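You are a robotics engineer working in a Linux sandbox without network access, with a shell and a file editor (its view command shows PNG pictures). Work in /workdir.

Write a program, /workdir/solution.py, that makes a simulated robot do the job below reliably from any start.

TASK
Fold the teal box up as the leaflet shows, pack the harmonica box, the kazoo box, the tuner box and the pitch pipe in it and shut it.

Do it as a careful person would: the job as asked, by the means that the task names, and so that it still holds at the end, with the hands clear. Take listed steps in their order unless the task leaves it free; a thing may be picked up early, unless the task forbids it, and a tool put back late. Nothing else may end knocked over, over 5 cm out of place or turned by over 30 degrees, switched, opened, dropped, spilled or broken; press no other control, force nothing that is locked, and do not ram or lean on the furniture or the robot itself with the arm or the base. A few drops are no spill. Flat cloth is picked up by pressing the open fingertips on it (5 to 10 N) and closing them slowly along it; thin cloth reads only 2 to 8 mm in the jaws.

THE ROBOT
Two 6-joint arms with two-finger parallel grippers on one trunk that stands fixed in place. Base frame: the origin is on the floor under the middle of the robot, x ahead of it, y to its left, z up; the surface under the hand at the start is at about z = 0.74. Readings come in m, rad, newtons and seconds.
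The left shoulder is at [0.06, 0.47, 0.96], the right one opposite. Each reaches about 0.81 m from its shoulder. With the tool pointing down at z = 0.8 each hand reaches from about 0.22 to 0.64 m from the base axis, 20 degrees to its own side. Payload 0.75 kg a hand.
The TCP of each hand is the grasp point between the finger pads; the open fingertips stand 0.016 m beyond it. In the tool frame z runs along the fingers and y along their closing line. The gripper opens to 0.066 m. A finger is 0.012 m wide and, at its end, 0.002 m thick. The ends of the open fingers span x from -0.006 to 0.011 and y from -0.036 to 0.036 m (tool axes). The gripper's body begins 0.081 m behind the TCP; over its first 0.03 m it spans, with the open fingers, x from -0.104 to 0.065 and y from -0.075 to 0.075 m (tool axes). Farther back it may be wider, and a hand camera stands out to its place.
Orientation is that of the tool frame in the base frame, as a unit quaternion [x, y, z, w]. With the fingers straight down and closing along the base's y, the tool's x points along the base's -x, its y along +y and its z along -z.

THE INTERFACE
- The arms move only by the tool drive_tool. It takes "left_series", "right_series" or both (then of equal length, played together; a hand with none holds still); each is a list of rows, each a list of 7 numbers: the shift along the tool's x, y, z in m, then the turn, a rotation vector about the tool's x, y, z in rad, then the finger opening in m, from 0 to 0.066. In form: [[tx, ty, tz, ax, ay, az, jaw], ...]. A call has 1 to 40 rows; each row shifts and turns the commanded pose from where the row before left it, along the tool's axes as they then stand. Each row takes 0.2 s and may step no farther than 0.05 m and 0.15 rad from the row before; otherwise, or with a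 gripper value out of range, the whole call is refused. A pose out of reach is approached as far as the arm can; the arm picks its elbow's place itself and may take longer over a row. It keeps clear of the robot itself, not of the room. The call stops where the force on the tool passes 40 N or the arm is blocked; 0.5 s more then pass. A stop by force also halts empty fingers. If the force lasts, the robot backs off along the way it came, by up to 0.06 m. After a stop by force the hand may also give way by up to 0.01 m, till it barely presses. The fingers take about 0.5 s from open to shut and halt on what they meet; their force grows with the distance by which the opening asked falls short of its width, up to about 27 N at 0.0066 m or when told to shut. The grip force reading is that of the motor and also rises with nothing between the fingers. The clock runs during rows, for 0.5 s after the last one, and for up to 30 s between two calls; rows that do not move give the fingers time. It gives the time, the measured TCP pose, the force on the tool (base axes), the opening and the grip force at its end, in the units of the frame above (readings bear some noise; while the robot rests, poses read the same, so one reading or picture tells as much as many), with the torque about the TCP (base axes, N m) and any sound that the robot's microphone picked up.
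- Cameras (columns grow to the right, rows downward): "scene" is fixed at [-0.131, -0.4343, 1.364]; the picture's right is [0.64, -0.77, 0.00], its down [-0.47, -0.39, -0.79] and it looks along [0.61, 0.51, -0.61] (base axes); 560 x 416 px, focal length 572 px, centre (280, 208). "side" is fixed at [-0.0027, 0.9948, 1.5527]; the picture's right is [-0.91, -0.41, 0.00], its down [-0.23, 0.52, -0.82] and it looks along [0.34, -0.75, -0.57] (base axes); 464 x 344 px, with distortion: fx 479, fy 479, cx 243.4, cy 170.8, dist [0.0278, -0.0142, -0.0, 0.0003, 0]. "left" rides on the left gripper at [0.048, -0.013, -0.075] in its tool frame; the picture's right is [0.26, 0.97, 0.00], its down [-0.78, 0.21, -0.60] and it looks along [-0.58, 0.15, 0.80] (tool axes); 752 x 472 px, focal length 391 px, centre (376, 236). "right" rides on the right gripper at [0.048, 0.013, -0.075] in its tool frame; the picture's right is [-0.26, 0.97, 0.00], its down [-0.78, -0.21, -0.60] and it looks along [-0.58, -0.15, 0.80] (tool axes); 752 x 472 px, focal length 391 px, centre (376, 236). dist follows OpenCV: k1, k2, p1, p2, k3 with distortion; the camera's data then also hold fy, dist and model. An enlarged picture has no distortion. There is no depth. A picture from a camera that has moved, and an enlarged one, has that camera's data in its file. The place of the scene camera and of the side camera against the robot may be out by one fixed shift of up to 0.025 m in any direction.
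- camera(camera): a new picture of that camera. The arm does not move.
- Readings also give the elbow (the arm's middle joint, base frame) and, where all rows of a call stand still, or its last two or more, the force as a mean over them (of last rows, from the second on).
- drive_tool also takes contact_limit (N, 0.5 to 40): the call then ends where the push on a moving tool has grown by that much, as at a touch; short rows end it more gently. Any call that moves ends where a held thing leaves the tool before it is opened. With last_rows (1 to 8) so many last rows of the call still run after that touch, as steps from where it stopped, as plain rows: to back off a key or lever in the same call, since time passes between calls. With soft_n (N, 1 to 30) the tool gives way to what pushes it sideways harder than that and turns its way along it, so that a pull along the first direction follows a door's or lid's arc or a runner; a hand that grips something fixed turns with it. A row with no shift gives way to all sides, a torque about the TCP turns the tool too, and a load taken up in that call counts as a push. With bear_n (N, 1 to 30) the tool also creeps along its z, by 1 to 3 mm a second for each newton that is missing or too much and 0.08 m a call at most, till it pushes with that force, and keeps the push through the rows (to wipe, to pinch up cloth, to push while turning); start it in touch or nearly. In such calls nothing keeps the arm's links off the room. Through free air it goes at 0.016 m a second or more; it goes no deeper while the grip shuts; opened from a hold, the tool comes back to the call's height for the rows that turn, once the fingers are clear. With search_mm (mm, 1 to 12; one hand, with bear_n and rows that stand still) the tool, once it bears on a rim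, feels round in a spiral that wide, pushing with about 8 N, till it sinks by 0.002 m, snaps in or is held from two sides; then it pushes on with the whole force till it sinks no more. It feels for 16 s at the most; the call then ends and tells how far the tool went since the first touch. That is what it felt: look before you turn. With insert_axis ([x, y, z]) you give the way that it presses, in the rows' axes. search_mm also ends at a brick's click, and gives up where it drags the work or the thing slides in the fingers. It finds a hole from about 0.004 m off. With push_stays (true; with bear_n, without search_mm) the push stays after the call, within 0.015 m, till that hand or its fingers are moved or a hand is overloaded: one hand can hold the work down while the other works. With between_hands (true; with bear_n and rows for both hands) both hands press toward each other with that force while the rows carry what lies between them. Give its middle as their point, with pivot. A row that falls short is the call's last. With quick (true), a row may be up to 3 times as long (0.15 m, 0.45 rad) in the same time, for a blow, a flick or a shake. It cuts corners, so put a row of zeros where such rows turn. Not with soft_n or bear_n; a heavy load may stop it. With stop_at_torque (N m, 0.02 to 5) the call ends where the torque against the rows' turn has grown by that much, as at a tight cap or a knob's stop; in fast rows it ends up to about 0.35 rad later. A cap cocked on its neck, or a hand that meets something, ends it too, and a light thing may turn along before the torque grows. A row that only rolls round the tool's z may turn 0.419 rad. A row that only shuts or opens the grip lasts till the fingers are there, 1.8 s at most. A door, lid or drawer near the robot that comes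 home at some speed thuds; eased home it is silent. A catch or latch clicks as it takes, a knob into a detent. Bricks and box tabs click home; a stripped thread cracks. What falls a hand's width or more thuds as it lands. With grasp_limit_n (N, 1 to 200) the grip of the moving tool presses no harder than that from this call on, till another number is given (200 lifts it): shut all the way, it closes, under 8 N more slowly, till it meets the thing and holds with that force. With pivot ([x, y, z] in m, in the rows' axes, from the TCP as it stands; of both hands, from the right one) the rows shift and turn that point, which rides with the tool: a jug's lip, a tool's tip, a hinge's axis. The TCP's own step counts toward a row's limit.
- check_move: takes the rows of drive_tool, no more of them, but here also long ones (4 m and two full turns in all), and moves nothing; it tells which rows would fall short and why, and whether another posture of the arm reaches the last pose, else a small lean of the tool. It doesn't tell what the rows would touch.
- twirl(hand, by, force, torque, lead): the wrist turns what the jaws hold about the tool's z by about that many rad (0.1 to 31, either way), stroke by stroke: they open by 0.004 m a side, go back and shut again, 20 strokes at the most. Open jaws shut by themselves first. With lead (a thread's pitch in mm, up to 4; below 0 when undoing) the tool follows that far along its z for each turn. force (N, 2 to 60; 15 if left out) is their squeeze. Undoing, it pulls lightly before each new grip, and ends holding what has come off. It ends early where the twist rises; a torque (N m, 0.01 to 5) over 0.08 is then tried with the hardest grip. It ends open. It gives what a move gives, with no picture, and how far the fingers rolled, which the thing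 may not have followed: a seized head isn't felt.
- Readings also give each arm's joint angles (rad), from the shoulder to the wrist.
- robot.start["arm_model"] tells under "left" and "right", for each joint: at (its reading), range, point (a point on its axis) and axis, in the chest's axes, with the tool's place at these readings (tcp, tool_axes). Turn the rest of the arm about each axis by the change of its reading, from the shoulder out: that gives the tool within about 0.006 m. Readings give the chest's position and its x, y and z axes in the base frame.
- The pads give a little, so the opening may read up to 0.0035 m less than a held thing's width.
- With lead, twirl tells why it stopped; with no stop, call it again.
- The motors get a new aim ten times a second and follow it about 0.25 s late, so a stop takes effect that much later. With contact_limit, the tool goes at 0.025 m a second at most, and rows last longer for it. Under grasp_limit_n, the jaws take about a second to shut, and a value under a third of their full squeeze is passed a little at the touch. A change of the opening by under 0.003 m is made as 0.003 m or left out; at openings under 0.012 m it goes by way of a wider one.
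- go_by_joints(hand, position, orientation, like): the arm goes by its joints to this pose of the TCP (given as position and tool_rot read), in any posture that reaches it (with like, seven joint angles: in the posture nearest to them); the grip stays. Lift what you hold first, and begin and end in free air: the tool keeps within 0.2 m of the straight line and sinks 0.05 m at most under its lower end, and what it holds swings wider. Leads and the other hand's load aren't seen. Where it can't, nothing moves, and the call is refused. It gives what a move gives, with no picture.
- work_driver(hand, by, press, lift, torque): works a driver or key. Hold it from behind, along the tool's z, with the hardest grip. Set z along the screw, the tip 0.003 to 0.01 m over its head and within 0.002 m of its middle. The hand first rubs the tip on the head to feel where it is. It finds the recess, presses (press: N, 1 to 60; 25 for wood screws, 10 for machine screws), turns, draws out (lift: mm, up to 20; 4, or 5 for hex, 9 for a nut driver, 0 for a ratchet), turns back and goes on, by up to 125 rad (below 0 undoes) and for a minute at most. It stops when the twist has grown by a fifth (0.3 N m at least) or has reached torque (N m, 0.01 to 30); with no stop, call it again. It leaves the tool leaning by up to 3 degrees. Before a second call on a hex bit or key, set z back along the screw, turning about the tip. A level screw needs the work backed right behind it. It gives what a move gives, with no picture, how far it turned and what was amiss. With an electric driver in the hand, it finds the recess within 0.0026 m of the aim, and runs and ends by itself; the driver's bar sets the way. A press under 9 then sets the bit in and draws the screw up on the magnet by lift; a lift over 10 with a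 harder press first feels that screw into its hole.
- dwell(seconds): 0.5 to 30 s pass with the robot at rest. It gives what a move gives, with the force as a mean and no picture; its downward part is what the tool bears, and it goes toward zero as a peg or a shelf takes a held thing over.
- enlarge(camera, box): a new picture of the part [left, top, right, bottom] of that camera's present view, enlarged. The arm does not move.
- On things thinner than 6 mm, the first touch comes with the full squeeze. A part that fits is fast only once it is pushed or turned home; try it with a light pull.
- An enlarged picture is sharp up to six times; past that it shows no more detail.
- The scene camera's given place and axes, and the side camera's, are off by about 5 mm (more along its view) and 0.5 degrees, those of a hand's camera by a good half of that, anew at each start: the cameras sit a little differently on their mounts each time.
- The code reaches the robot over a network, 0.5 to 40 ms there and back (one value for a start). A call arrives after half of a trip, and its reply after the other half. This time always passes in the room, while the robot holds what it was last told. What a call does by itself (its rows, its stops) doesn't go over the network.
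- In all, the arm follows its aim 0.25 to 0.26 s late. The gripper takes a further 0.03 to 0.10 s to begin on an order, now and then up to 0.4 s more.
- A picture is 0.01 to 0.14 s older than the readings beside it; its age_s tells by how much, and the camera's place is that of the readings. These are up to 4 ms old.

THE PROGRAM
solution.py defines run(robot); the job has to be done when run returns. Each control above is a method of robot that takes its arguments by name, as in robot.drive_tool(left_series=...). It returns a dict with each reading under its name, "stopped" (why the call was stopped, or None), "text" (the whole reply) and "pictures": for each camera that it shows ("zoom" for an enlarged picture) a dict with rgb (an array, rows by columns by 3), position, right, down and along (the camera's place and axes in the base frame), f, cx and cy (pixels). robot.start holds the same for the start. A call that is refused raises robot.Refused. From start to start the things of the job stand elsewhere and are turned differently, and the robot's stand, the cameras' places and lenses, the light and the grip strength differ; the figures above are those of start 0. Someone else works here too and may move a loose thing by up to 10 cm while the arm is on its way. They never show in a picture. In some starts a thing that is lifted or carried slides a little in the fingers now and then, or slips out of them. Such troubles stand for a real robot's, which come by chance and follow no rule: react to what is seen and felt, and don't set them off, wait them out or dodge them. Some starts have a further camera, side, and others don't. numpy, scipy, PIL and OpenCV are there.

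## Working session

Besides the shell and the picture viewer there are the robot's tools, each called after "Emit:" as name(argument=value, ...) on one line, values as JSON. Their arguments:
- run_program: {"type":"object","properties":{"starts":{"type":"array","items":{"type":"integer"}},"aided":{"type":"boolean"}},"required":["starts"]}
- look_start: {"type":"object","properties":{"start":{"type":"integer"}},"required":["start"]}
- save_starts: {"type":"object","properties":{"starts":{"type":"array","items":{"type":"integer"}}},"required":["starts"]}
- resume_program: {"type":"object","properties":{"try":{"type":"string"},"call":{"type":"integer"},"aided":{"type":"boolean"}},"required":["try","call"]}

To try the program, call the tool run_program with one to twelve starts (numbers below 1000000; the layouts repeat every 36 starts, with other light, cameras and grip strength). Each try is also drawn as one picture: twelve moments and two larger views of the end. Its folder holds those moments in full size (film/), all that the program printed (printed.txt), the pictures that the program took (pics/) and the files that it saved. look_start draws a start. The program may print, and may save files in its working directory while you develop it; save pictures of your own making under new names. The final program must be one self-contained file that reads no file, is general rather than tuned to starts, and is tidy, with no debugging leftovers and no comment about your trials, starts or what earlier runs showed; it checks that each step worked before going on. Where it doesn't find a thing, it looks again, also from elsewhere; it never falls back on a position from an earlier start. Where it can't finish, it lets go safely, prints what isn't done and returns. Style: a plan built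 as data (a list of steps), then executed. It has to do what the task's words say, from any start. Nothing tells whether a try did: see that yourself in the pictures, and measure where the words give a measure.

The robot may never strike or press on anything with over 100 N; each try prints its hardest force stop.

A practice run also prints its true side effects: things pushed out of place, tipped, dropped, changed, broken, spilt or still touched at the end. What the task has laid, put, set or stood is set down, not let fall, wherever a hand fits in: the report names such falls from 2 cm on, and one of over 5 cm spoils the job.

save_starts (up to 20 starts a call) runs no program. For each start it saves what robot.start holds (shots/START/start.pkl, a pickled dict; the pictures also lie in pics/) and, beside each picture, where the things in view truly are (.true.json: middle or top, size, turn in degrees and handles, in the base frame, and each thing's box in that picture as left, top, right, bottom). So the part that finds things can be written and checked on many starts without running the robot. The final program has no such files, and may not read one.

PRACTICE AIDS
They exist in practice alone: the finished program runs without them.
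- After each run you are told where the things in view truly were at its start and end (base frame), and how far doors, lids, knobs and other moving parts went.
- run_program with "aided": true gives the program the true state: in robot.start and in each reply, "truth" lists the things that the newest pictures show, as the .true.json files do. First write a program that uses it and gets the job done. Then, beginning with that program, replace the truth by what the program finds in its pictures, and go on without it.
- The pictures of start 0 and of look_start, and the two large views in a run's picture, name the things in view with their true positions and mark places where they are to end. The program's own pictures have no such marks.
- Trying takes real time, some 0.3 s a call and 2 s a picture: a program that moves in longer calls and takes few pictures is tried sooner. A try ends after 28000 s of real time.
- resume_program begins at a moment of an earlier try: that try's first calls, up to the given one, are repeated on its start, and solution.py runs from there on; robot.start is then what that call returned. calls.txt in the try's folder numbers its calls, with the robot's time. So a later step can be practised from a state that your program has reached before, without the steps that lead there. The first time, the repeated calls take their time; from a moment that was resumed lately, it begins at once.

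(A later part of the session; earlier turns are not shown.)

```bash
cd /workdir && cat core.py dev.py
```

```text
import re

import numpy as np
from scipy.spatial.transform import Rotation as Rot

HANDS = ('left', 'right')
UP = np.array([0.0, 0.0, 1.0])
DOWN = np.diag([-1.0, 1.0, -1.0])
OPEN = 0.066
JOINTS = [0, 1, 3, 4, 5, 6]


def turn(v):
    v = np.asarray(v, float)
    a = np.sqrt(v @ v)
    if a < 1e-12:
        return np.eye(3)
    x, y, z = v / a
    K = np.array([[0, -z, y], [z, 0, -x], [-y, x, 0]])
    return np.eye(3) + np.sin(a) * K + (1 - np.cos(a)) * K @ K


def turn_of(R):
    return Rot.from_matrix(R).as_rotvec()


def unit(v):
    v = np.asarray(v, float)
    return v / np.linalg.norm(v)


def Rx(deg):
    return turn([np.radians(deg), 0, 0])


def Ry(deg):
    return turn([0, np.radians(deg), 0])


def Rz(deg):
    return turn([0, 0, np.radians(deg)])


def halves(row):
    shift, spin = np.array(row[:3]) / 2, np.array(row[3:6]) / 2
    return [[float(x) for x in np.r_[t, spin, row[6]]] for t in (shift, turn(spin).T @ shift)]


class Unreachable(Exception):
    pass


class Arm:
    """Kinematics of one arm, and the aims that bring it to a pose in spite of its friction."""
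    GIVE = np.array([6.5, 3.6, 4.2, 15, 15, 50]) / 1000
    MAX_REACH = 0.596

    def __init__(self, name, start):
        model, chest = start['arm_model'][name], np.array(start['chest position'])
        self.name = name
        self.q0 = np.array(model['at'])[JOINTS]
        self.points = np.array(model['point'])[JOINTS] + chest
        self.axes = np.array([unit(model['axis'][j]) for j in JOINTS])
        self.limits = np.array(model['range'])[JOINTS]
        self.p0 = np.array(model['tcp']) + chest
        self.R0 = Rot.from_matrix(np.array(model['tool_axes']).T).as_matrix()
        self.shoulder = self.points[1]
        self.offset = np.zeros(6)
        self.q = self.q0.copy()
        self.goal = self.q0.copy()
        self.aim = self.fk(self.q0)
        self.sense = np.zeros(6)
        self.trim = np.zeros(6)
        self.push = np.zeros(3)
        self.jaw = self.jaw_sent = OPEN
        self.lost = False

    def chain(self, q):
        R, t, axes, points = np.eye(3), np.zeros(3), [], []
        for axis, point, angle in zip(self.axes, self.points, q - self.q0):
            axes.append(R @ axis)
            points.append(R @ point + t)
            r = turn(axis * angle)
            t, R = t + R @ (point - r @ point), R @ r
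        return R @ self.p0 + t, R @ self.R0, np.array(axes), np.array(points)

    def fk(self, q):
        return self.chain(q)[:2]

    def jacobian(self, q):
        p, R, axes, points = self.chain(q)
        return p, R, np.vstack([np.cross(axes, p - points).T, axes.T])

    def ik(self, p, R, q):
        if np.linalg.norm(p - 0.2 * R[:, 2] - self.shoulder) > self.MAX_REACH:
            raise Unreachable('%s arm: too far' % self.name)
        q = np.array(q, float)
        for _ in range(60):
            p1, R1, J = self.jacobian(q)
            e = np.r_[p - p1, turn_of(R @ R1.T)]
            if np.abs(e).max() < 2e-5:
                if (q < self.limits[:, 0] + 0.04).any() or (q > self.limits[:, 1] - 0.04).any():
                    raise Unreachable('%s arm: joint at its end %s' % (self.name, q.round(2)))
                return q
            d = np.linalg.solve(J.T @ J + 1e-6 * np.eye(6), J.T @ e)
            q += d * min(1, 0.3 / np.abs(d).max())
        raise Unreachable('%s arm: no posture' % self.name)

    def posture(self, p, R):
        """Joint angles for a pose, elbow up and wrist unflipped."""
        d = (p - 0.2 * R[:, 2] - self.shoulder)[:2]
        heading = np.arctan2(d[1], d[0])
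        seed = np.array([heading, 0.4, 1.2, 0, 1.5, 0])
        twist = Rot.from_matrix(self.fk(seed)[1].T @ R).as_quat()
        seed[5] = (2 * np.arctan2(twist[2], twist[3]) * np.sign(self.axes[5] @ self.R0[:, 2]) + np.pi) % (2 * np.pi) - np.pi
        return self.ik(p, R, seed) - self.offset

    def pose(self):
        return self.fk(self.q + self.offset)

    def target(self):
        return self.fk(self.goal + self.offset)

    def lag(self, q):
        """Middle and half width of the band in which each joint comes to rest beside its aim."""
        p, R, axes, points = self.chain(q)
        masses = [(0.8, 0.3 * points[1] + 0.7 * points[2]), (0.9, points[3]), (0.7, p - 0.11 * R[:, 2])]
        load = sum(9.81 * m * np.linalg.norm((c - self.shoulder)[:2]) for m, c in masses)
        half = 0.00205 * load
        return np.array([0, 0.004 + half, 0.008, 0, 0, 0]), np.array([0.002, half, 0.008, 0.003, 0.004, 0.0035])

    def row(self, q, jaw, push):
        """The row that takes the joints on to q while the tool pushes with the force push."""
        self.sense = np.clip(self.sense + (q - self.goal) / 0.002, -1, 1)
        self.goal, self.jaw, self.push = q, jaw, push
        middle, half = self.lag(q)
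        torque = self.jacobian(q)[2][:3].T @ push
        sense = self.sense.copy()
        sense[1:3] += (np.sign(torque) - sense)[1:3] * np.clip(-push[2] / 8, 0, 1)
        aim = q - middle + half * sense + self.trim + self.GIVE * torque
        (p0, R0), (p1, R1) = self.aim, self.fk(aim)
        self.aim = p1, R1
        if abs(jaw - self.jaw_sent) >= 0.003 or jaw in (0, OPEN):
            self.jaw_sent = jaw
        return [float(x) for x in np.r_[R0.T @ (p1 - p0), turn_of(R0.T @ R1), self.jaw_sent]]


class Rig:
    def __init__(self, robot):
        self.robot = robot
        self.arm = {h: Arm(h, robot.start) for h in HANDS}
        self.note(robot.start)

    def note(self, reply):
        if 'clock' in reply:
            self.last = reply
            for h, arm in self.arm.items():
                arm.q = np.array(reply[h + '_joint angles'])[JOINTS]
        return reply

    def sync(self, hand, q=None):
        """Go by the joints, which also makes the commanded pose known again."""
        arm = self.arm[hand]
        q = arm.q if q is None else q
        p, R = arm.fk(q)
        self.note(self.robot.go_by_joints(hand=hand, position=p.tolist(), orientation=Rot.from_matrix(R).as_quat().tolist(),
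                                          like=np.insert(q, 2, 0.0).tolist()))
        arm.aim, arm.goal, arm.trim, arm.push, arm.lost = (p, R), arm.q.copy(), np.zeros(6), np.zeros(3), False

    def path(self, hand, marks, step=0.025):
        """Joint rows through marks, each (position, rotation, jaw, push); None keeps a value."""
        arm = self.arm[hand]
        (p0, R0), jaw0, push0, q, rows = arm.target(), arm.jaw, arm.push, arm.goal, []
        for mark in marks:
            mark = tuple(mark) + (None,) * (5 - len(mark))
            p, R, jaw, push, pace = (a if m is None else m for m, a in zip(mark, (p0, R0, jaw0, push0, step)))
            p, push, w = np.asarray(p, float), np.asarray(push, float), turn_of(R @ R0.T)
            n = max(1, int(np.ceil(max(np.linalg.norm(p - p0) / pace, np.linalg.norm(w) / min(0.1 if pace < 0.03 else 0.14, pace * 10),
                                       np.linalg.norm(push - push0) / 6))))
            for u in np.arange(1, n + 1) / n:
                q = arm.ik(p0 + (p - p0) * u, turn(w * u) @ R0, q + arm.offset) - arm.offset
                rows.append((q, jaw0 + (jaw - jaw0) * u, push0 + (push - push0) * u))
            p0, R0, jaw0, push0 = p, R, jaw, push
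        return rows

    def play(self, paths, holding=False, **options):
        """Send rows to the hands; gives the reason if they were stopped."""
        n = max(len(rows) for rows in paths.values())
        done = 0
        while done < n:
            before = {h: dict(vars(self.arm[h])) for h in paths}
            series, sent = {h + '_series': [] for h in paths}, []
            while done < n and len(sent) < 39:
                rows = {h: self.arm[h].row(*way[min(done, len(way) - 1)]) for h, way in paths.items()}
                long = any(np.linalg.norm(r[:3]) > 0.049 or np.linalg.norm(r[3:6]) > 0.149 for r in rows.values())
                for h, r in rows.items():
                    series[h + '_series'] += halves(r) if long else [r]
                done += 1
                sent += [done] * (1 + long)
            verdict = self.robot.check_move(**series)['text']
            if 'short' in verdict:
                for h in paths:
                    vars(self.arm[h]).update(before[h])
                raise Unreachable(verdict)
            stopped = self.note(self.robot.drive_tool(**series, **options))['stopped']
            if stopped:
                for h in paths:
                    arm = self.arm[h]
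                    arm.aim = arm.fk(arm.q - arm.lag(arm.q)[0])
                    arm.goal, arm.trim, arm.push, arm.lost = arm.q.copy(), np.zeros(6), np.zeros(3), True
                row = re.search(r'in row (\d+)', stopped)
                if holding or 'held thing' not in stopped or not row:
                    return stopped
                done = sent[int(row.group(1)) - 1]

    def move(self, hand, *marks, step=0.025, **options):
        return self.play({hand: self.path(hand, marks, step)}, **options)

    def travel(self, hand, mark):
        """Go through free air, joint by joint, to a mark."""
        arm = self.arm[hand]
        if arm.lost:
            self.sync(hand)
        q0, q1 = arm.goal, arm.posture(*mark[:2])
        way = [arm.fk(q0 + (q1 - q0) * u) for u in np.linspace(0, 1, 11)]
        n = 1 + int(10 * max(max(np.linalg.norm(b[0] - a[0]) / 0.035, np.linalg.norm(turn_of(b[1] @ a[1].T)) / 0.11)
                             for a, b in zip(way, way[1:])))
        floor, rows = min(way[0][0][2], way[-1][0][2]), []
        for u in np.arange(1, n + 1) / n:
            q = q0 + (q1 - q0) * u
            p, R = arm.fk(q)
            rows.append((arm.ik(np.r_[p[:2], floor], R, q) if p[2] < floor - 0.001 else q, mark[2], np.zeros(3)))
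        return self.play({hand: rows})

    def both(self, left, right, step=0.025):
        return self.play({'left': self.path('left', left, step), 'right': self.path('right', right, step)})

    def settle(self, hand, tolerance=0.0012, tries=4):
        """Trim the aim till the free hand stands where it was sent."""
        arm = self.arm[hand]
        goal = arm.goal.copy()
        for _ in range(tries):
            miss = arm.target()[0] - arm.pose()[0]
            if np.linalg.norm(miss) < tolerance:
                break
            d = goal - arm.q
            d[:3] = np.linalg.solve(arm.jacobian(arm.q)[2][:3, :3], miss)
            d[3:] = 0
            middle, half = arm.lag(goal)
            onward = np.where(np.abs(d) > 0.0012, np.sign(d), arm.sense)
            arm.trim = np.clip(arm.trim + np.where(onward * arm.sense > 0, 0.9, 0.6) * d, -0.02, 0.02)
            arm.sense = onward
            self.play({hand: [(goal, arm.jaw, arm.push)]})
import pickle,os
_P=dict(kv.split('=') for kv in os.environ.get('PAR','').split())
def PAR(k,v): return float(_P.get(k,v))
START=2
LOG=open('log.txt','w')
def log(*a):
    print(*[np.round(x,4) if isinstance(x,(np.ndarray,float)) else x for x in a],file=LOG); LOG.flush()
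CAL2={'left':[-0.4,-1.9,7.1,-4.8,-13.9,-34.4],'right':[-15.6,-10.9,9.9,54.5,-13.2,-9.8]}
class Dev(Rig):
    def __init__(s,robot):
        s.truth={}; s.n=-1; s.hist={}
        if 'arm_model' not in robot.start or robot.start['clock']>0:
            st=pickle.load(open('/workdir/shots/%d/start.pkl'%START,'rb'))
            for k in ('arm_model','chest position'): robot.start[k]=st[k]
            if not robot.start.get('pictures'): robot.start['pictures']=st['pictures']
            s.start_pictures=st['pictures']
        else: s.start_pictures=robot.start['pictures']
        Rig.__init__(s,robot)
        s.local=getattr(robot,'local',False) is True
        if not s.local:
            for h in HANDS: s.arm[h].offset=np.array(CAL2[h])/1000
    def note(s,r):
        s.n+=1
        for t in r.get('truth',[]): s.truth[t['name']]=t
        s.cur={t['name'] for t in r.get('truth',[])}
        if r['stopped']: log('STOP',r['stopped'])
        elif 'clock' in r and not r['text'].strip().split('\n')[-1].startswith(('chest','stops so far')): log('TEXT',r['text'].strip().split('\n')[-1])
        for l in r['text'].split('\n'):
            if any(k in l for k in ('sound','heard','click')) and 'stops so far' not in l: log('SOUND',l[:150])
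        return Rig.note(s,r)
    def cam(s,c,box=None):
        r=s.note(s.robot.enlarge(camera=c,box=[float(x) for x in box]) if box is not None else s.robot.camera(camera=c))
        return r['pictures']['zoom' if box is not None else c]
    def view(s,P,az,el,size,tag=''):
        if s.local: s.robot.draw(np.array(P),az,el,size,tag)
    def zoom(s,P,size,cam='scene'):
        if s.local: return
        c=s.start_pictures[cam]; d=np.array(P)-c['position']; z=d@c['along']
        u=c['cx']+c['f']*(d@c['right'])/z; v=c['cy']+c['f']*(d@c['down'])/z; w=size*c['f']/z/2
        H,W=c['rgb'].shape[:2]; h=w*H/W; u=np.clip(u,w,W-w); v=np.clip(v,h,H-h)
        return s.cam(cam,[u-w,v-h,u+w,v+h])
class Box:
    def __init__(s,b):
        t=b.truth['teal box']; s.p=np.array([t['centre'][0],t['centre'][1],0.74]); s.R=Rz(t['yaw'])
    def P(s,x,y,z): return s.p+s.R@np.array([x,y,z])/1000
    def inv(s,p): return s.R.T@(p-s.p)*1000
def tipoff(side,j): return np.array([0.002,side*j/2,0.016])
def tcp(P,R,side=0,j=0): return P-R@tipoff(side,j)
def tip(b,h,side=0):
    p,R=b.arm[h].pose(); return p+R@tipoff(side,b.last[h+'_finger_gap'])
SH={'left side':'LS','right side':'RS','front wall':'FW','back wall':'BW','left front ear':'LF','right front ear':'RF','left back ear':'LB','right back ear':'RB','wall top':'WT','inner wall':'IW','lid':'LID','lid flap':'FL','left lid wing':'LW','right lid wing':'RW'}
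_seen={}
def state(b,tag='',h=None,side=0,extra=''):
    t=b.truth['teal box']
    if tag.isupper(): _seen.clear()
    s=[]
    for k,v in SH.items():
        if 'teal box '+k not in b.truth: continue
        a=b.truth['teal box '+k]['now']
        if abs(a-_seen.get(v,0))>1.5: _seen[v]=a; s.append('%s=%.0f'%(v,a))
    at=np.array([t['centre'][0]*1000,t['centre'][1]*1000,t['yaw']])
    if np.abs(at-_seen.get('at',0)).max()>2: _seen['at']=at; s.insert(0,'box %d,%d,%d'%tuple(at))
    e=extra
    if h: e=' tip %s F %s'%(' '.join('%.1f'%x for x in Box(b).inv(tip(b,h,side))),' '.join('%.0f'%x for x in b.last[h+'_ft_force']))
    log('%.0f'%b.last['clock'],tag,*(['tilt%d'%t['tilt']] if t['tilt'] else []),*s,e)
    if b.local and PAR('con',0): log('    ',b.robot.contacts())
```

```bash
cd /workdir && cat prim.py
```

```text
def sin(deg): return np.sin(np.radians(deg))
def cos(deg): return np.cos(np.radians(deg))
def atan2(y, x): return np.degrees(np.arctan2(y, x))
def rest_after(angle): return max(0.0, 0.595 * (angle - 14.5))

class Frame:
    """A place on the table; coordinates in it are in mm."""
    def __init__(self, p, yaw):
        self.p, self.yaw, self.R = np.array([p[0], p[1], 0.74]), yaw, Rz(yaw)
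    def at(self, x, y, z=0):
        return self.p + self.R @ np.array([x, y, z]) / 1000
    def local(self, p):
        return self.R.T @ (p - self.p) * 1000
    def sub(self, x, y, yaw):
        frame = Frame(self.at(x, y), self.yaw + yaw); frame.p[2] = self.p[2]
        return frame

def boxframe(b):
    t = b.truth['teal box']; return Frame(t['centre'], t['yaw'])

TAPER = 0.079
class Fork:
    """The open hand astride a crease. The frame's x points inward; lean > 0 tips the wrist inward."""
    def __init__(self, b, hand, frame, flip, length=48.5, strip=0, need=1):
        self.b, self.hand, self.F, self.s, self.L, self.strip, self.need = b, hand, frame, flip, length, strip, need
    def rest(self, angle): return 2 * rest_after(angle / 2) if self.strip else rest_after(angle)
    def R(self, lean):
        return self.F.R @ Ry(lean) @ Rz(-90 * self.s) @ DOWN
    def mark(self, finger, u, z, lean, gap, jaw=None, push=(0, 0), pace=None):
        R = self.R(lean)
        return (tcp(self.F.at(u, 0, z), R, finger * self.s, gap / 1000), R, np.clip(gap if jaw is None else jaw, 0, 66) / 1000,
                self.F.R @ [push[0], 0, -push[1]], pace)
    def gap(self): return self.b.last[self.hand + '_finger_gap'] * 1000
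    def grip(self): return self.b.last[self.hand + '_grip_force']
    def tip(self, finger): return self.F.local(tip(self.b, self.hand, finger * self.s))[[0, 2]]
    def go(self, *marks, **k): return self.b.move(self.hand, *marks, **k)
    def st(self, tag):
        f = lambda s: ','.join('%.1f' % x for x in self.tip(s))
        if tag[0]=='*' or tag in('rest',) or PAR('v',0): state(self.b, tag, extra='' if tag=='rest' else 'out %s in %s gap %.1f grip %.1f F %s' % (f(-1), f(1), self.gap(), self.grip(), ','.join('%.0f' % x for x in self.F.R.T @ self.b.last[self.hand + '_ft_force'])))
        if self.b.local and tag[0] == '*': self.b.view(self.F.at(0,0,40),self.F.yaw+90,0,0.19,tag)
    def face(self, angle, r):
        r = r - self.strip
        return np.array([-self.strip * cos(angle / 2) - r * cos(angle) - 1.5 * sin(angle),
                         1.5 + self.strip * sin(angle / 2) + r * sin(angle) - 1.5 * cos(angle)])
    def span(self, u, angle, lean):
        """Opening at which the outer finger touches the panel, the inner one standing at u."""
        d = self.face(angle, np.linspace(0, self.L, 100)) - [[u], [3.5]]
        depth, width = np.array([sin(lean), cos(lean)]) @ d, np.array([-cos(lean), sin(lean)]) @ d
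        return (width - TAPER * depth)[depth >= min(0, depth[-1])].max()
    def lean_for(self, u, angle, depth):
        d = self.face(angle, self.L) - [u, 3.5]
        return atan2(d[1], -d[0]) - np.degrees(np.arcsin(min(1, depth / np.hypot(*d))))
    def stand(self, u, lean, gap, press, high=None, aside=0):
        if high: self.b.travel(self.hand, self.mark(1, u - aside, high, lean, gap))
        if aside: self.go(self.mark(1, u - aside, 14, lean, gap))
        self.go(self.mark(1, u, 11, lean, gap)); self.b.settle(self.hand)
        self.go(self.mark(1, u, 3.5, lean, gap, pace=0.004), self.mark(1, u, 3.5, lean, gap, push=(0, press)))
        self.F.p[2] += np.clip(self.tip(1)[1] - 3.2, -4, 4) / 1000
        self.go(self.mark(1, u, 3.5, lean, gap, push=(0, press)))
        return press + np.clip(press + 6 - self.b.last[self.hand + '_ft_force'][2], -5, 5)
    def stroke(self, start, goal, high=None, aside=0, press=PAR('press',17)):
        press *= self.need
        edge = self.face(start, self.L); depth = max(edge[1] - 3.5, -1)
        lean0 = np.interp(start, [2, 12], [PAR('lean0',-2.3), 0])
        press = self.stand(61 + edge[0], lean0, 66, press, high, aside); self.st('stand')
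        u = self.tip(1)[0]
        g = self.span(u, start, lean0)
        self.go(*[self.mark(1, u, 3.5, lean0, max(j, g), j, (2, press)) for j in (62.9, g - 3, g - 6.1, g - np.interp(start, [12, 30], [9.2, 6.1]))], grasp_limit_n=self.need * np.interp(start, [3, 12, 30], [10, 7, PAR('sq',6)])); self.st('touch')
        self.F = self.F.sub(self.tip(-1)[0] - (u - g + 0.7) if start < 25 else self.tip(1)[0] - u, 0, 0)
        u = self.tip(1)[0]
        angles = np.r_[np.arange(start, goal, 2), goal]
        leans = np.array([self.lean_for(u, a, depth) for a in angles])
        leans -= (leans[0] - lean0) * np.clip(1 - (angles - start) / 30, 0, 1)
        way = [(a, l, self.span(u, a, l)) for a, l in zip(angles, leans)]
        way = way[:next((i for i, (a, l, g) in enumerate(way) if l > 42 or a > l + 86), len(way))]
        cost = np.cumsum([0] + [max(abs(w1[1] - w0[1]) / PAR('dl', 4), (w1[0] - w0[0]) / PAR('da', 6)) for w0, w1 in zip(way, way[1:])])
        rows = np.array([np.interp(np.linspace(0, cost[-1], int(np.ceil(cost[-1])) + 1)[1:], cost, c) for c in np.array(way).T]).T
        self.go(*[self.mark(1, u, 3.5, l, g, g - np.interp(a, [30, 70, 110], [16, 8, 3]), (2, press + 0.05 * l), 0.04) for a, l, g in rows])
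        self.st('*fold %.0f' % way[-1][0])
        rest = self.rest(way[-1][0]); back = [w for w in way[::-3] if w[0] >= rest - 8]; u = self.tip(1)[0]
        self.go(*[self.mark(1, u, 3.5, l, min(66, g + 2), None, (0, np.interp(a, [rest, rest + 20], [3, 8]))) for a, l, g in back],
                self.mark(1, u, 11, back[-1][1], min(66, back[-1][2] + 4)))
        if self.b.arm[self.hand].lost:
            self.go((None, None, OPEN)); rise(self.b, self.hand, 0.03); self.b.sync(self.hand)
        self.st('rest')
        return rest
    def lay(self, start, goal, depth=PAR('depth',9), most=PAR('most',20)):
        """Take the panel by its edge, bear down on it and lay it over."""
        r, edge = self.L - depth, self.face(start, self.L)
        lean0 = max(-10, start - 86)
        def lean(a): return np.clip(a - 84, lean0, np.interp(a, [150, 170], [42, 20]))
        def on(a, push, gap=2): return self.mark(-1, *self.face(a, r + np.interp(a, [110, 140], [0, PAR('out', 0)])), lean(a), gap, gap if gap > 2 else 0, push)
        def load(a): return (np.interp(a, [75, 100, 130, 145, 165], [1, 4, PAR('in', 5), PAR('in', 5) + 1, 3]), np.interp(a, [70, 95, 125, 145], [5, 14, 15, most]))
        self.go(self.mark(0, edge[0] + 3, self.L + 14, lean0, 36), self.mark(0, self.face(start, r)[0] + 1.5, self.face(start, r)[1], lean0, 30)); self.b.settle(self.hand)
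        self.go(on(start, (0, 0)), on(start, (0, 0)), grasp_limit_n=200); self.st('*grip')
        self.go(*[on(a, load(a)) for a in np.linspace(start, 132, 14)]); self.st('*swung')
        self.go(*[on(a, load(a), np.interp(a, [132, 138], [6, 15])) for a in np.linspace(132, goal, 10)]); self.st('*laid')
        rest = self.rest(goal)
        def ease(a): return np.array(load(a)) * np.interp(a, [rest, rest + 25, goal], [0.2, 0.65, 0.8]) * [0, 1]
        self.go(*[on(a, ease(a), 15) for a in np.linspace(goal, 134, 5)], on(132, ease(132)), on(132, ease(132)))
        self.go(*[on(a, ease(a)) for a in np.linspace(132, rest, 12)])
        self.go(self.mark(0, *self.face(rest, r), lean(rest), 36), self.mark(0, 0, self.L + 14, 0, 36)); self.st('*rest')
        return rest

def prod(b, hand, P, z, push=0, tilt=None, pace=None, roll=0):
    """The shut fingertips on a point, leaning as much as the reach asks."""
    d = (P - b.arm[hand].shoulder)[:2]
    if tilt is None: tilt = np.clip(np.degrees(np.arcsin(np.clip((np.hypot(*d) - 0.57) / 0.2, 0, 1))), 0, 36)
    R = Rz(atan2(d[1], d[0])) @ Ry(-tilt) @ Rz(roll) @ DOWN
    return tcp(P + UP * z / 1000, R), R, 0, -push * UP, pace

def hold(b, hand, P, push, high=70, **k):
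    b.travel(hand, prod(b, hand, P, high, **k))
    b.move(hand, prod(b, hand, P, 11, **k)); b.settle(hand)
    b.move(hand, prod(b, hand, P, 4, pace=0.004, **k), prod(b, hand, P, 4, push, **k))

def rise(b, hand, by=0.07):
    b.move(hand, (None, None, None, np.zeros(3)), (b.arm[hand].target()[0] + by * UP,))

def drag(b, box, goal):
    """Press on the floor of the blank and draw it over the table."""
    hold(b, 'left', box.p, 12)
    b.move('left', *[prod(b, 'left', box.p + u * (goal - box.p), 4, 12) for u in np.linspace(0, 1, 12)[1:]])
    rise(b, 'left')

def carry(b, box, goal, angle, sx=-1):
    """Take a raised side and set the box elsewhere."""
    fork = lambda F: Fork(b, 'left', F.sub(96.5 * sx, 0, 90 + 90 * sx), -sx)
    def on(F, r, gap, lift=0):
        f = fork(F); u, z = f.face(angle, r)
        return f.mark(0, u + 1.5, z + lift, angle - 90, gap)
    b.travel('left', on(box, 75, 36)); b.move('left', on(box, 55, 36)); b.settle('left')
    b.move('left', on(box, 24, 36), on(box, 24, 0), on(box, 24, 0), grasp_limit_n=200); state(b, 'held')
    way = [Frame(box.p + u * (goal.p - box.p), box.yaw + u * (goal.yaw - box.yaw)) for u in np.linspace(0, 1, 9)]
    b.move('left', *[on(F, 24, 0, 3) for F in way], on(goal, 24, 0), step=0.015)
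    b.move('left', on(goal, 24, 36), on(goal, 24, 36), on(goal, 75, 36)); state(b, 'carried')

def ear(b, box, sx, sy, side, start, goal, flip, r=PAR('er',35), up=PAR('eup',29)):
    """Grip an ear from above and swing it in."""
    def on(a, gap, higher=0):
        def axes(s, a):
            u, inward = np.array([sx * cos(s), 0, sin(s)]), np.array([-sx * sin(s), 0, cos(s)])
            return u, np.array([0, sy * cos(a), 0]) + sin(a) * inward
        s = np.interp(a, [start, 70], [side, min(side + 3, 86)])
        u, x = axes(np.interp(a, [start, 70], [87, s]), min(a, PAR('most', 145)))
        R = box.R @ np.array([flip * x, np.cross(-u, flip * x), -u]).T
        u, out = axes(s, a)
        return tcp(box.at(*([sx * 96.5, sy * 73.3, 1.5 + higher] + up * u + r * out)), R), R, gap / 1000
    b.travel('left', on(start, 36, 45)); b.move('left', on(start, 36, 24)); b.settle('left')
    lift = PAR('lift', 4)
    b.move('left', on(start, 36, -3), on(start, 36), on(start, 0), on(start, 0), on(start, 0, lift), grasp_limit_n=200); state(b, 'ear held')
    for part in np.split(np.linspace(start, goal, 24), 3):
        b.move('left', *[on(a, 0, lift) for a in part]); state(b, 'swing %.0f' % part[-1])
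    rest = rest_after(goal)
    b.move('left', *[on(a, 0, lift) for a in np.linspace(goal, rest, 10)]); state(b, 'back')
    b.move('left', on(rest, 0), on(rest, 26), on(rest, 26), on(rest, 26, 45)); state(b, 'ear rest')

def chain(wall, top, inner, r):
    """Outer face of the front wall, the wall top and the inner wall up to r, in the front's section."""
    p, points = np.array([0, 1.5]), []
    for angle, length in ((wall, 48.1), (wall + top, 6.9), (wall + top + inner, r)):
        along, out = np.array([-cos(angle), sin(angle)]), np.array([-sin(angle), -cos(angle)])
        points += [p + 1.5 * out + u * length * along for u in np.linspace(0, 1, 25)]
        p = p + length * along
    return np.array(points)

def prebend(b, now):
    A = lambda: Fork(b, 'left', boxframe(b).sub(0, -124.6, 90), 1, 53.7)
    both = lambda: now(b, 'wall top') + now(b, 'inner wall')
    A().stroke(0, 40, high=80)
    for k in range(6):
        A().stroke(both(), 88)
        if both() > 36: break
    rise(b, 'left', 0.08)

def roll_over(b, box, now, x=PAR('x', -62)):
    """The right fingertips take the front up and over while the left hand holds the floor down."""
    R = box.R @ Rx(-25) @ Rz(-90) @ DOWN
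    stand = lambda z, push=0, pace=None: (tcp(box.at(PAR('ax', -45), PAR('ay', 15), z), R), R, 0, -push * UP, pace)
    b.travel('left', stand(90)); b.move('left', stand(11)); b.settle('left'); b.move('left', stand(4, pace=0.004), stand(4, 20))
    F = box.sub(x, -76.5, 90)
    def on(u, z, tilt, push=(0, 0), corner=1):
        R = F.R @ Rz(-PAR('aim', 12)) @ Ry(-tilt) @ Rz(180) @ DOWN
        return F.at(u, 0, z) - R @ [0.002 + 0.005 * corner, 0, 0.016], R, 0, F.R @ [push[0], 0, -push[1]]
    def under(wall, top, inner, depth, tilt, inward=0, down=0):
        total = wall + top + inner
        slope = min(180 - total, 73 + tilt)
        corner = np.sign(180 - tilt - total)
        return on(*(chain(wall, top, inner, 46.8)[-1] - (depth + 5 - 5 * corner) * np.array([cos(slope), sin(slope)])), tilt, (inward, down), corner)
    def follow(keys):
        keys = np.array(keys, float)
        for k0, k1 in zip(keys, keys[1:]):
            b.move('right', *[under(*(k0 + u * (k1 - k0))) for u in np.linspace(0, 1, 7)[1:]]); state(b, 'up %d,%d' % tuple(k1[:2]), 'right'); b.view(F.at(0, 0, 40), F.yaw + 90, 0, 0.25)
    fw = PAR('fw', 88)
    for k in range(3):
        wall, top = now(b, 'front wall'), now(b, 'wall top')
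        edge = chain(wall, top, 0, 46.8)[-1]
        depth = min(PAR('deep', 20), edge[1] - 6)
        if k == 0: b.travel('right', on(edge[0] - 14, 70, 25))
        b.move('right', on(edge[0] - 14, edge[1] - depth, 25)); b.settle('right')
        first = (wall, top, 0, depth, 25, 0, 0)
        b.move('right', under(*first)); state(b, 'wedge', 'right')
        if depth > 17: break
        peak = (42, top + 18, 8, depth, 30, 2, -1)
        follow([first, (wall + 14, top + 19, 9, depth, 28, 2, -2), peak, (16, top + 2, 0, depth, 25, 0, 0)])
        b.move('right', on(*(chain(16, top, 0, 46.8)[-1] - [20, depth]), 25)); state(b, 'eased')
    follow([first, (wall + 26, top + 16, 6, depth, 32, 4, -1), (fw, top + 16, 6, depth, 45, 4, 0), (fw, 55, 9, depth, 43, 3, 4), (fw + 1, 86, 10, depth, 40, 1, 8)])

def curl(b, box, r=PAR('r',30)):
    f = Fork(b, 'left', box.sub(PAR('cx', 62), -76.5, 90), PAR('cflip',1))
    #        inner, lean, clear, push in, push down
    keys = np.array([(8, -6, 8, 0, 0), (18, -4, 5, 0, 7), (32, 0, -2, 0, 8), (52, 9, -4, 0, 6)], float)
    def on(k, higher=0):
        inner, lean, clear, inward, down = k
        P = chain(90, 90, inner, r); P[-1, 1] = max(P[-1, 1], 14); d = (P - P[-1]).T
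        depth, width = np.array([sin(lean), cos(lean)]) @ d, np.array([-cos(lean), sin(lean)]) @ d
        span = (width - TAPER * depth)[depth >= -1].max()
        return f.mark(1, P[-1, 0], P[-1, 1] + higher, lean, span + max(clear, 0), span + clear, (inward, down))
    p, R = b.arm['left'].target()
    f.go((None, None, None, np.zeros(3)), (box.at(-30, 45, 85),), (box.at(62, 45, 90),), (box.at(62, 20, 100), f.R(5), 0.04)); state(b, 'unanchored')
    f.go(on(keys[0], 35), on(keys[0], 14)); b.settle('left'); f.go(on(keys[0])); f.st('*above')
    for k0, k1 in zip(keys, keys[1:]):
        stop = f.go(*[on(k0 + u * (k1 - k0)) for u in np.linspace(0, 1, 6)[1:]], grasp_limit_n=200); f.st('*%d' % k1[0])
        if stop: break
        if k1[0] == 32:
            rise(b, 'right', 0.012); b.move('right', (b.arm['right'].target()[0] + box.R @ [-0.02, -0.07, 0.04],)); b.travel('right', PARK['right']); f.st('*alone')
    l0, l1, low = PAR('l0', 16), PAR('l1', 5), PAR('low', 8)
    def astride(lean, gap, z, jaw, down=0):
        depth = (51 - z) / cos(lean) - gap * sin(lean)
        u = -1.5 + (gap + TAPER * depth) * cos(lean) - depth * sin(lean)
        return f.mark(1, u, z, lean, gap, jaw, (0, down))
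    for k in range(int(PAR('n', 5))):
        g = f.gap()
        f.go(astride(l0, g + 3, low, g + 3), astride(l0, g + 3, low, g + 3)); f.st('*seated')
        f.go(*[astride(l0 + (l1 - l0) * u, max(9, g - 12 * u), low + PAR('lf', 4) * u, 0) for u in np.linspace(0, 1, 7)]); f.st('*shut')
        if f.gap() < 12: break
    f.go(astride(l1, f.gap(), low + 2, 0), astride(l0, f.gap(), low, 0, 6)); f.st('*seat')
    p, R = b.arm['left'].target()
    f.go((p, R, 0.016, np.zeros(3)), (p, R, 0.03), (None, R, 0.05), (p + 0.07 * UP, f.R(0))); f.st('*off')

def fingertip(b, hand, box, P, tilt=None, push=(0, 0, 0), pace=None, aim=None):
    """The shut fingers with their lowest corner on a point of the box, reaching over from their own side."""
    p = box.at(*P); d = (p - b.arm[hand].shoulder)[:2]
    if tilt is None: tilt = np.clip(np.degrees(np.arcsin(np.clip((np.hypot(*d) - 0.56) / 0.2, 0, 1))), 8, 45)
    if aim is None: aim = atan2(d[1], d[0]) - box.yaw
    R = box.R @ Rz(aim) @ Ry(-tilt) @ DOWN
    return p - R @ [0.007, 0, 0.016], R, 0, box.R @ push, pace

def pin(b, box, x, y=-73, z=51, force=15):
    on = lambda dz, f=0, pace=None: fingertip(b, 'right', box, (x, y, z + dz), 40, (0, 0, -f), pace, 75)
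    b.travel('right', on(max(40, 90 - z))); b.move('right', on(8)); b.settle('right')
    b.move('right', on(0, pace=0.004), on(0, force)); state(b, 'pinned', 'right')

def unpin(b, by=0.07):
    rise(b, 'right', by); b.travel('right', PARK['right'])

def carry_front(b, box, goal):
    def on(F, z, gap):
        return Fork(b, 'left', F.sub(0, -73, 90), 1).mark(0, 0, z, 0, gap)
    b.travel('left', on(box, 85, 40)); b.move('left', on(box, 60, 40)); b.settle('left')
    b.move('left', on(box, 26, 40), on(box, 26, 0), on(box, 26, 0), grasp_limit_n=200); state(b, 'held')
    way = [Frame(box.p + u * (goal.p - box.p), box.yaw + u * (goal.yaw - box.yaw)) for u in np.linspace(0, 1, 9)]
    b.move('left', *[on(F, 28, 0) for F in way], on(goal, 26, 0), step=0.015)
    b.move('left', on(goal, 26, 40), on(goal, 26, 40), on(goal, 85, 40)); state(b, 'carried')

def wing(b, sx, now):
    n = ('left', 'right')[sx > 0] + ' lid wing'
    A = lambda: Fork(b, 'left', boxframe(b).sub(92.5 * sx, 211, 90 + 90 * sx), -sx, 39.5, need=1.1)
    A().stroke(0, PAR('g0',40), high=80)
    for k in range(5):
        if k == 1 and now(b, n) < 3: raise RuntimeError('no lift')
        A().stroke(now(b, n), 125)
        if now(b, n) > 50: break
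    else: raise RuntimeError('wing')
    A().lay(now(b, n), PAR('wgoal', 166)); rise(b, 'left', 0.03)

def flap(b, now):
    A = lambda: Fork(b, 'left', boxframe(b).sub(0, 267.5, -90), PAR('fflip', -1), 39.8, need=1.3)
    A().stroke(0, PAR('g0',40), high=80)
    for k in range(4):
        A().stroke(now(b, 'lid flap'), 108)
        if now(b, 'lid flap') > 48: break
    rise(b, 'left', 0.08)

def back(wall, lid, flap, r, off=1.5):
    """A point r along the flap, off from its middle toward its outer face, in the box's Y and Z."""
    along = lambda a: np.array([cos(a), sin(a)])
    return np.array([76.5, 1.5]) + 48 * along(wall) + 143 * along(wall + lid) + r * along(wall + lid + flap) + off * along(wall + lid + flap - 90)

def between(keys, n):
    keys = np.array(keys, float)
    return [k0 + u * (k1 - k0) for k0, k1 in zip(keys, keys[1:]) for u in np.arange(1, n + 1) / n]

def raise_back(b, box, flap):
    """Lift the lid by its flap, then get the fingertips under it and push the back wall upright."""
    pin(b, box, 10)
    f = Fork(b, 'left', box.sub(0, 0, -90), -1)
    def on(wall, lid, bent, gap, r=20):
        y, z = back(wall, lid, bent, r, 0)
        return f.mark(0, -y, z, wall + lid + bent - 90, gap)
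    held = max(flap, 58)
    y, z = back(0, 0, flap, 22, 0)
    b.travel('left', f.mark(0, -y, 90, -25, 50)); b.move('left', f.mark(0, -y, 55, -25, 50)); b.settle('left')
    b.move('left', f.mark(0, -y + 3, 22, -25, 50)); b.move('left', on(0, 0, held, 0), on(0, 0, held, 0), grasp_limit_n=200); f.st('*grip')
    keys = [(0, 0, held), (22, 8, flap), (62, 6, flap - 10)]
    b.move('left', *[on(*w, 0) for w in between(keys, 6)], holding=True); f.st('*up')
    b.move('left', *[on(*w, 0) for w in between([keys[-1], (24, 0, flap)], 6)], on(24, 0, flap, 45), on(24, 0, flap, 45), on(24, 0, flap, 45, 70)); f.st('*down')
    R = box.R @ Rx(-50) @ Rz(-90) @ DOWN
    def under(wall, radius, push=0):
        P = box.at(10, 76.5 + radius * cos(wall), 1.5 + radius * sin(wall))
        return P - R @ [-0.005, 0, 0.016], R, 0, box.R @ [0, -push * sin(wall), push * cos(wall)]
    b.travel('left', under(32, 270)); b.move('left', under(12, 215), under(12, 170)); state(b, 'under', 'left')
    keys = [(12, 170, 0), (50, 170, 2), (96, 168, 2)]
    b.move('left', *[under(*w) for w in between(keys, 6)]); state(b, 'up', 'left'); b.view(box.at(0, 120, 90), box.yaw + 180, 0, 0.5, 'up')
    b.move('left', *[under(*w) for w in between([keys[-1], (30, 170, 0)], 8)], under(30, 240))
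    b.travel('left', PARK['left']); unpin(b, 0.05)

GOODS = {'tuner box': (62, 44, 22, -46, 30), 'pitch pipe': (48, 48, 19, -46, -33), 'kazoo box': (100, 30, 22, 7, 2), 'harmonica box': (108, 34, 23, 53, 2)}
def pack(b, box, name):
    length, width, height, x, y = GOODS[name]
    t, arm = b.truth[name], b.arm['right']
    d = np.array(t['centre']) - arm.shoulder
    heading = atan2(d[1], d[0])
    yaw = heading - 90 if 'pipe' in name else (t['yaw'] - heading + 70) % 180 - 70 + heading - 90
    here, there = Frame(t['centre'], yaw), box.sub(x, y, 0)
    here.p[2], there.p[2] = 0.748, 0.743
    def on(F, z, gap, pace=None, along=0):
        R = F.R @ Rx(tilt) @ Rz(90) @ DOWN
        return tcp(F.at(0, 0, 8 + z), R) - R[:, 2] * along / 1000, R, min(66, gap) / 1000, None, pace
    for tilt in range(0, 36, 3):
        try:
            for F in (here, there):
                for z in (0, 70): arm.posture(*on(F, z, 0)[:2]); p, R = on(F, z, 0)[:2]; arm.ik(p + 0.008 * unit(p - arm.shoulder), R, arm.posture(p, R))
            break
        except Unreachable: pass
    b.travel('right', on(here, 70, width + 24)); b.move('right', on(here, 25, width + 24)); b.settle('right')
    b.move('right', on(here, 0, width + 24, 0.012)); log('   tips', here.local(tip(b, 'right')).round(1), b.last['right_ft_force'])
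    if 'pipe' in name: b.cam('right')
    b.move('right', on(here, 0, 0), on(here, 0, 0), grasp_limit_n=200)
    state(b, '%s tilt %d gap %.1f' % (name, tilt, 1000 * b.last['right_finger_gap']))
    b.move('right', on(here, 70, 0), holding=True); b.travel('right', on(there, 75, 0)); b.move('right', on(there, 30, 0), holding=True); b.settle('right')
    b.move('right', on(there, 5, 0, 0.012), on(there, 0, 0, 0.003), holding=True)
    b.move('right', on(there, 0, width + 5), on(there, 0, width + 5), on(there, 25, width + 5, 0.012), on(there, 80, width + 5))
    t = b.truth[name]; log('   at', boxframe(b).local(np.array(t['centre'])).round(0), round(t['yaw'] - box.yaw), 'tilt', t['tilt'])

def shut(b, box, flap, x=-20, r=PAR('r', 19), high=42):
    def left(P, push=(0, 0, 0), pace=None, tilt=40, jaw=0.06):
        R = box.R @ Rx(-tilt) @ Rz(90) @ DOWN
        return box.at(*P) - R @ [0.002, 0, 0.016], R, jaw, box.R @ push, pace
    def on_lid(wall, lid, clear=0):
        a = wall + lid; tilt = np.interp(a, [100, 140], [55, 48])
        return left((38, *back(wall, lid, 0, -28, 1.5 + 5 * abs(cos(a - tilt)) + clear)), 2 * np.array([0, -sin(a), cos(a)]), None, tilt, 0)
    R, across = box.R @ Rx(40) @ DOWN, np.array([cos(40), sin(40)])
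    def right(middle, gap, push=(0, 0), pace=None):
        return box.at(x, *middle) - R @ [0.002, 0, 0.016], R, gap / 1000, box.R @ [0, *push], pace
    def astride(lid, bent, inward=0, down=0, clear=0):
        gap = PAR('gap', 31)
        return right(back(90, lid, bent, r) + across * (gap / 2 + 1) + clear * np.array([-sin(40), cos(40)]), gap, (inward, -down))
    def see(tag, h): state(b, tag, h); b.view(box.at(0, 20, 90), box.yaw + 180, 0, 0.36, tag)
    pin(b, box, 20)
    start = on_lid(24, 0)
    b.travel('left', (start[0] + box.R @ [0, 0.05, 0.09], *start[1:3])); b.move('left', (start[0] + box.R @ [0, 0.03, 0],), start)
    b.move('left', *[on_lid(*w) for w in between([(24, 0), (60, 4), (90, 10), (90, 53)], 5)]); see('over', 'left')
    p = b.arm['right'].target()[0]
    b.move('right', (None, None, None, np.zeros(3)), (p + box.R @ [0, -0.04, 0.025],), right((-130, 130), 31), astride(54, flap, clear=18)); b.settle('right')
    b.move('right', astride(54, flap), astride(55, flap + 8, 0, 1), astride(56, flap + 16, 1, 2)); see('both', 'right')
    b.move('left', on_lid(90, 54, 20), left((35, 70, 140)), left((20, 110, 80)), left((x, 100, high))); b.settle('left'); see('behind', 'left')
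    b.move('left', left((x, 82, high), pace=0.006)); see('stop', 'left')
    top = PAR('top', 118)
    def tuck(keys, more=0):
        b.both(*zip(*[(left((x, 82 - more, high), (0, -w[2], 0)), astride(*w)) for w in between(keys, 4)])); see('tuck', 'right')
        miss = box.R.T @ (b.arm['right'].target()[0] - b.arm['right'].pose()[0]) * 1000
        log('   left at %.1f' % box.local(tip(b, 'left'))[1], b.last['left_ft_force'], 'miss', miss.round(1))
        return miss
    tuck([(56, flap + 16, 1, 2), (60, 92, 4, 3), (66, top, 6, 3)])
    more = np.clip(box.local(tip(b, 'left'))[1] - 83, 0, 8)
    for attempt in range(3):
        miss = tuck([(66, top, 6, 3), (76, top - 4, 6, 3), (81, top - 14, 5, 3)], more)
        if miss[2] > -5: break
        more += 3
        tuck([(78, top - 8, 5, 3), (66, top, 6, 2)], more)
    b.zoom(box.at(0, 0, 50), 0.3, 'scene')
    def pressing(y, z, gap, tilt, down=3, pace=0.005):
        Q = box.R @ Rx(tilt) @ DOWN
        return box.at(x, y, z) - Q @ [0.002, gap / 2000, 0.016], Q, gap / 1000, -down * UP, pace
    b.both([left((x, 82, high))], [pressing(-37, 75, 31, 22, 2), pressing(-38, 75, 46, 22, 2), pressing(-39, 75, 62, 22, 2), pressing(-39, 75, 62, 22, 2)]); see('opened', 'right')
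    b.both([left((x, 82, high), pace=0.001), left((x, 79, high), (0, -2, 0), 0.001)], [pressing(-42, 51, 62, 22, 8)]); see('pressed', 'right')
    b.move('left', left((x, 100, high)), left((0, 110, 100))); rise(b, 'right', 0.06)
    b.travel('left', PARK['left']); b.travel('right', PARK['right']); see('SHUT', None)

def sweep(b, box, sx, start, goal=PAR('eg', 166), r=38):
    """Push a back ear round with the shut fingertips."""
    R = box.R @ DOWN
    def on(a, z=33, clear=0):
        along, out = np.array([-sx * sin(a), cos(a)]), np.array([sx * cos(a), sin(a)])
        return tcp(box.at(*(np.array([96.5 * sx, 73.3]) + r * along + (12 + clear) * out), z), R), R, 0
    b.travel('left', on(start, 85, 7)); b.move('left', on(start, 56, 7)); b.settle('left')
    b.move('left', on(start, 33, 7), *[on(a) for a in np.linspace(start, goal, 2 + int((goal - start) / 9))]); state(b, 'swept', 'left')
    b.move('left', *[on(a) for a in np.linspace(goal, 82, 8)], on(82, 85)); state(b, 'rest')
```

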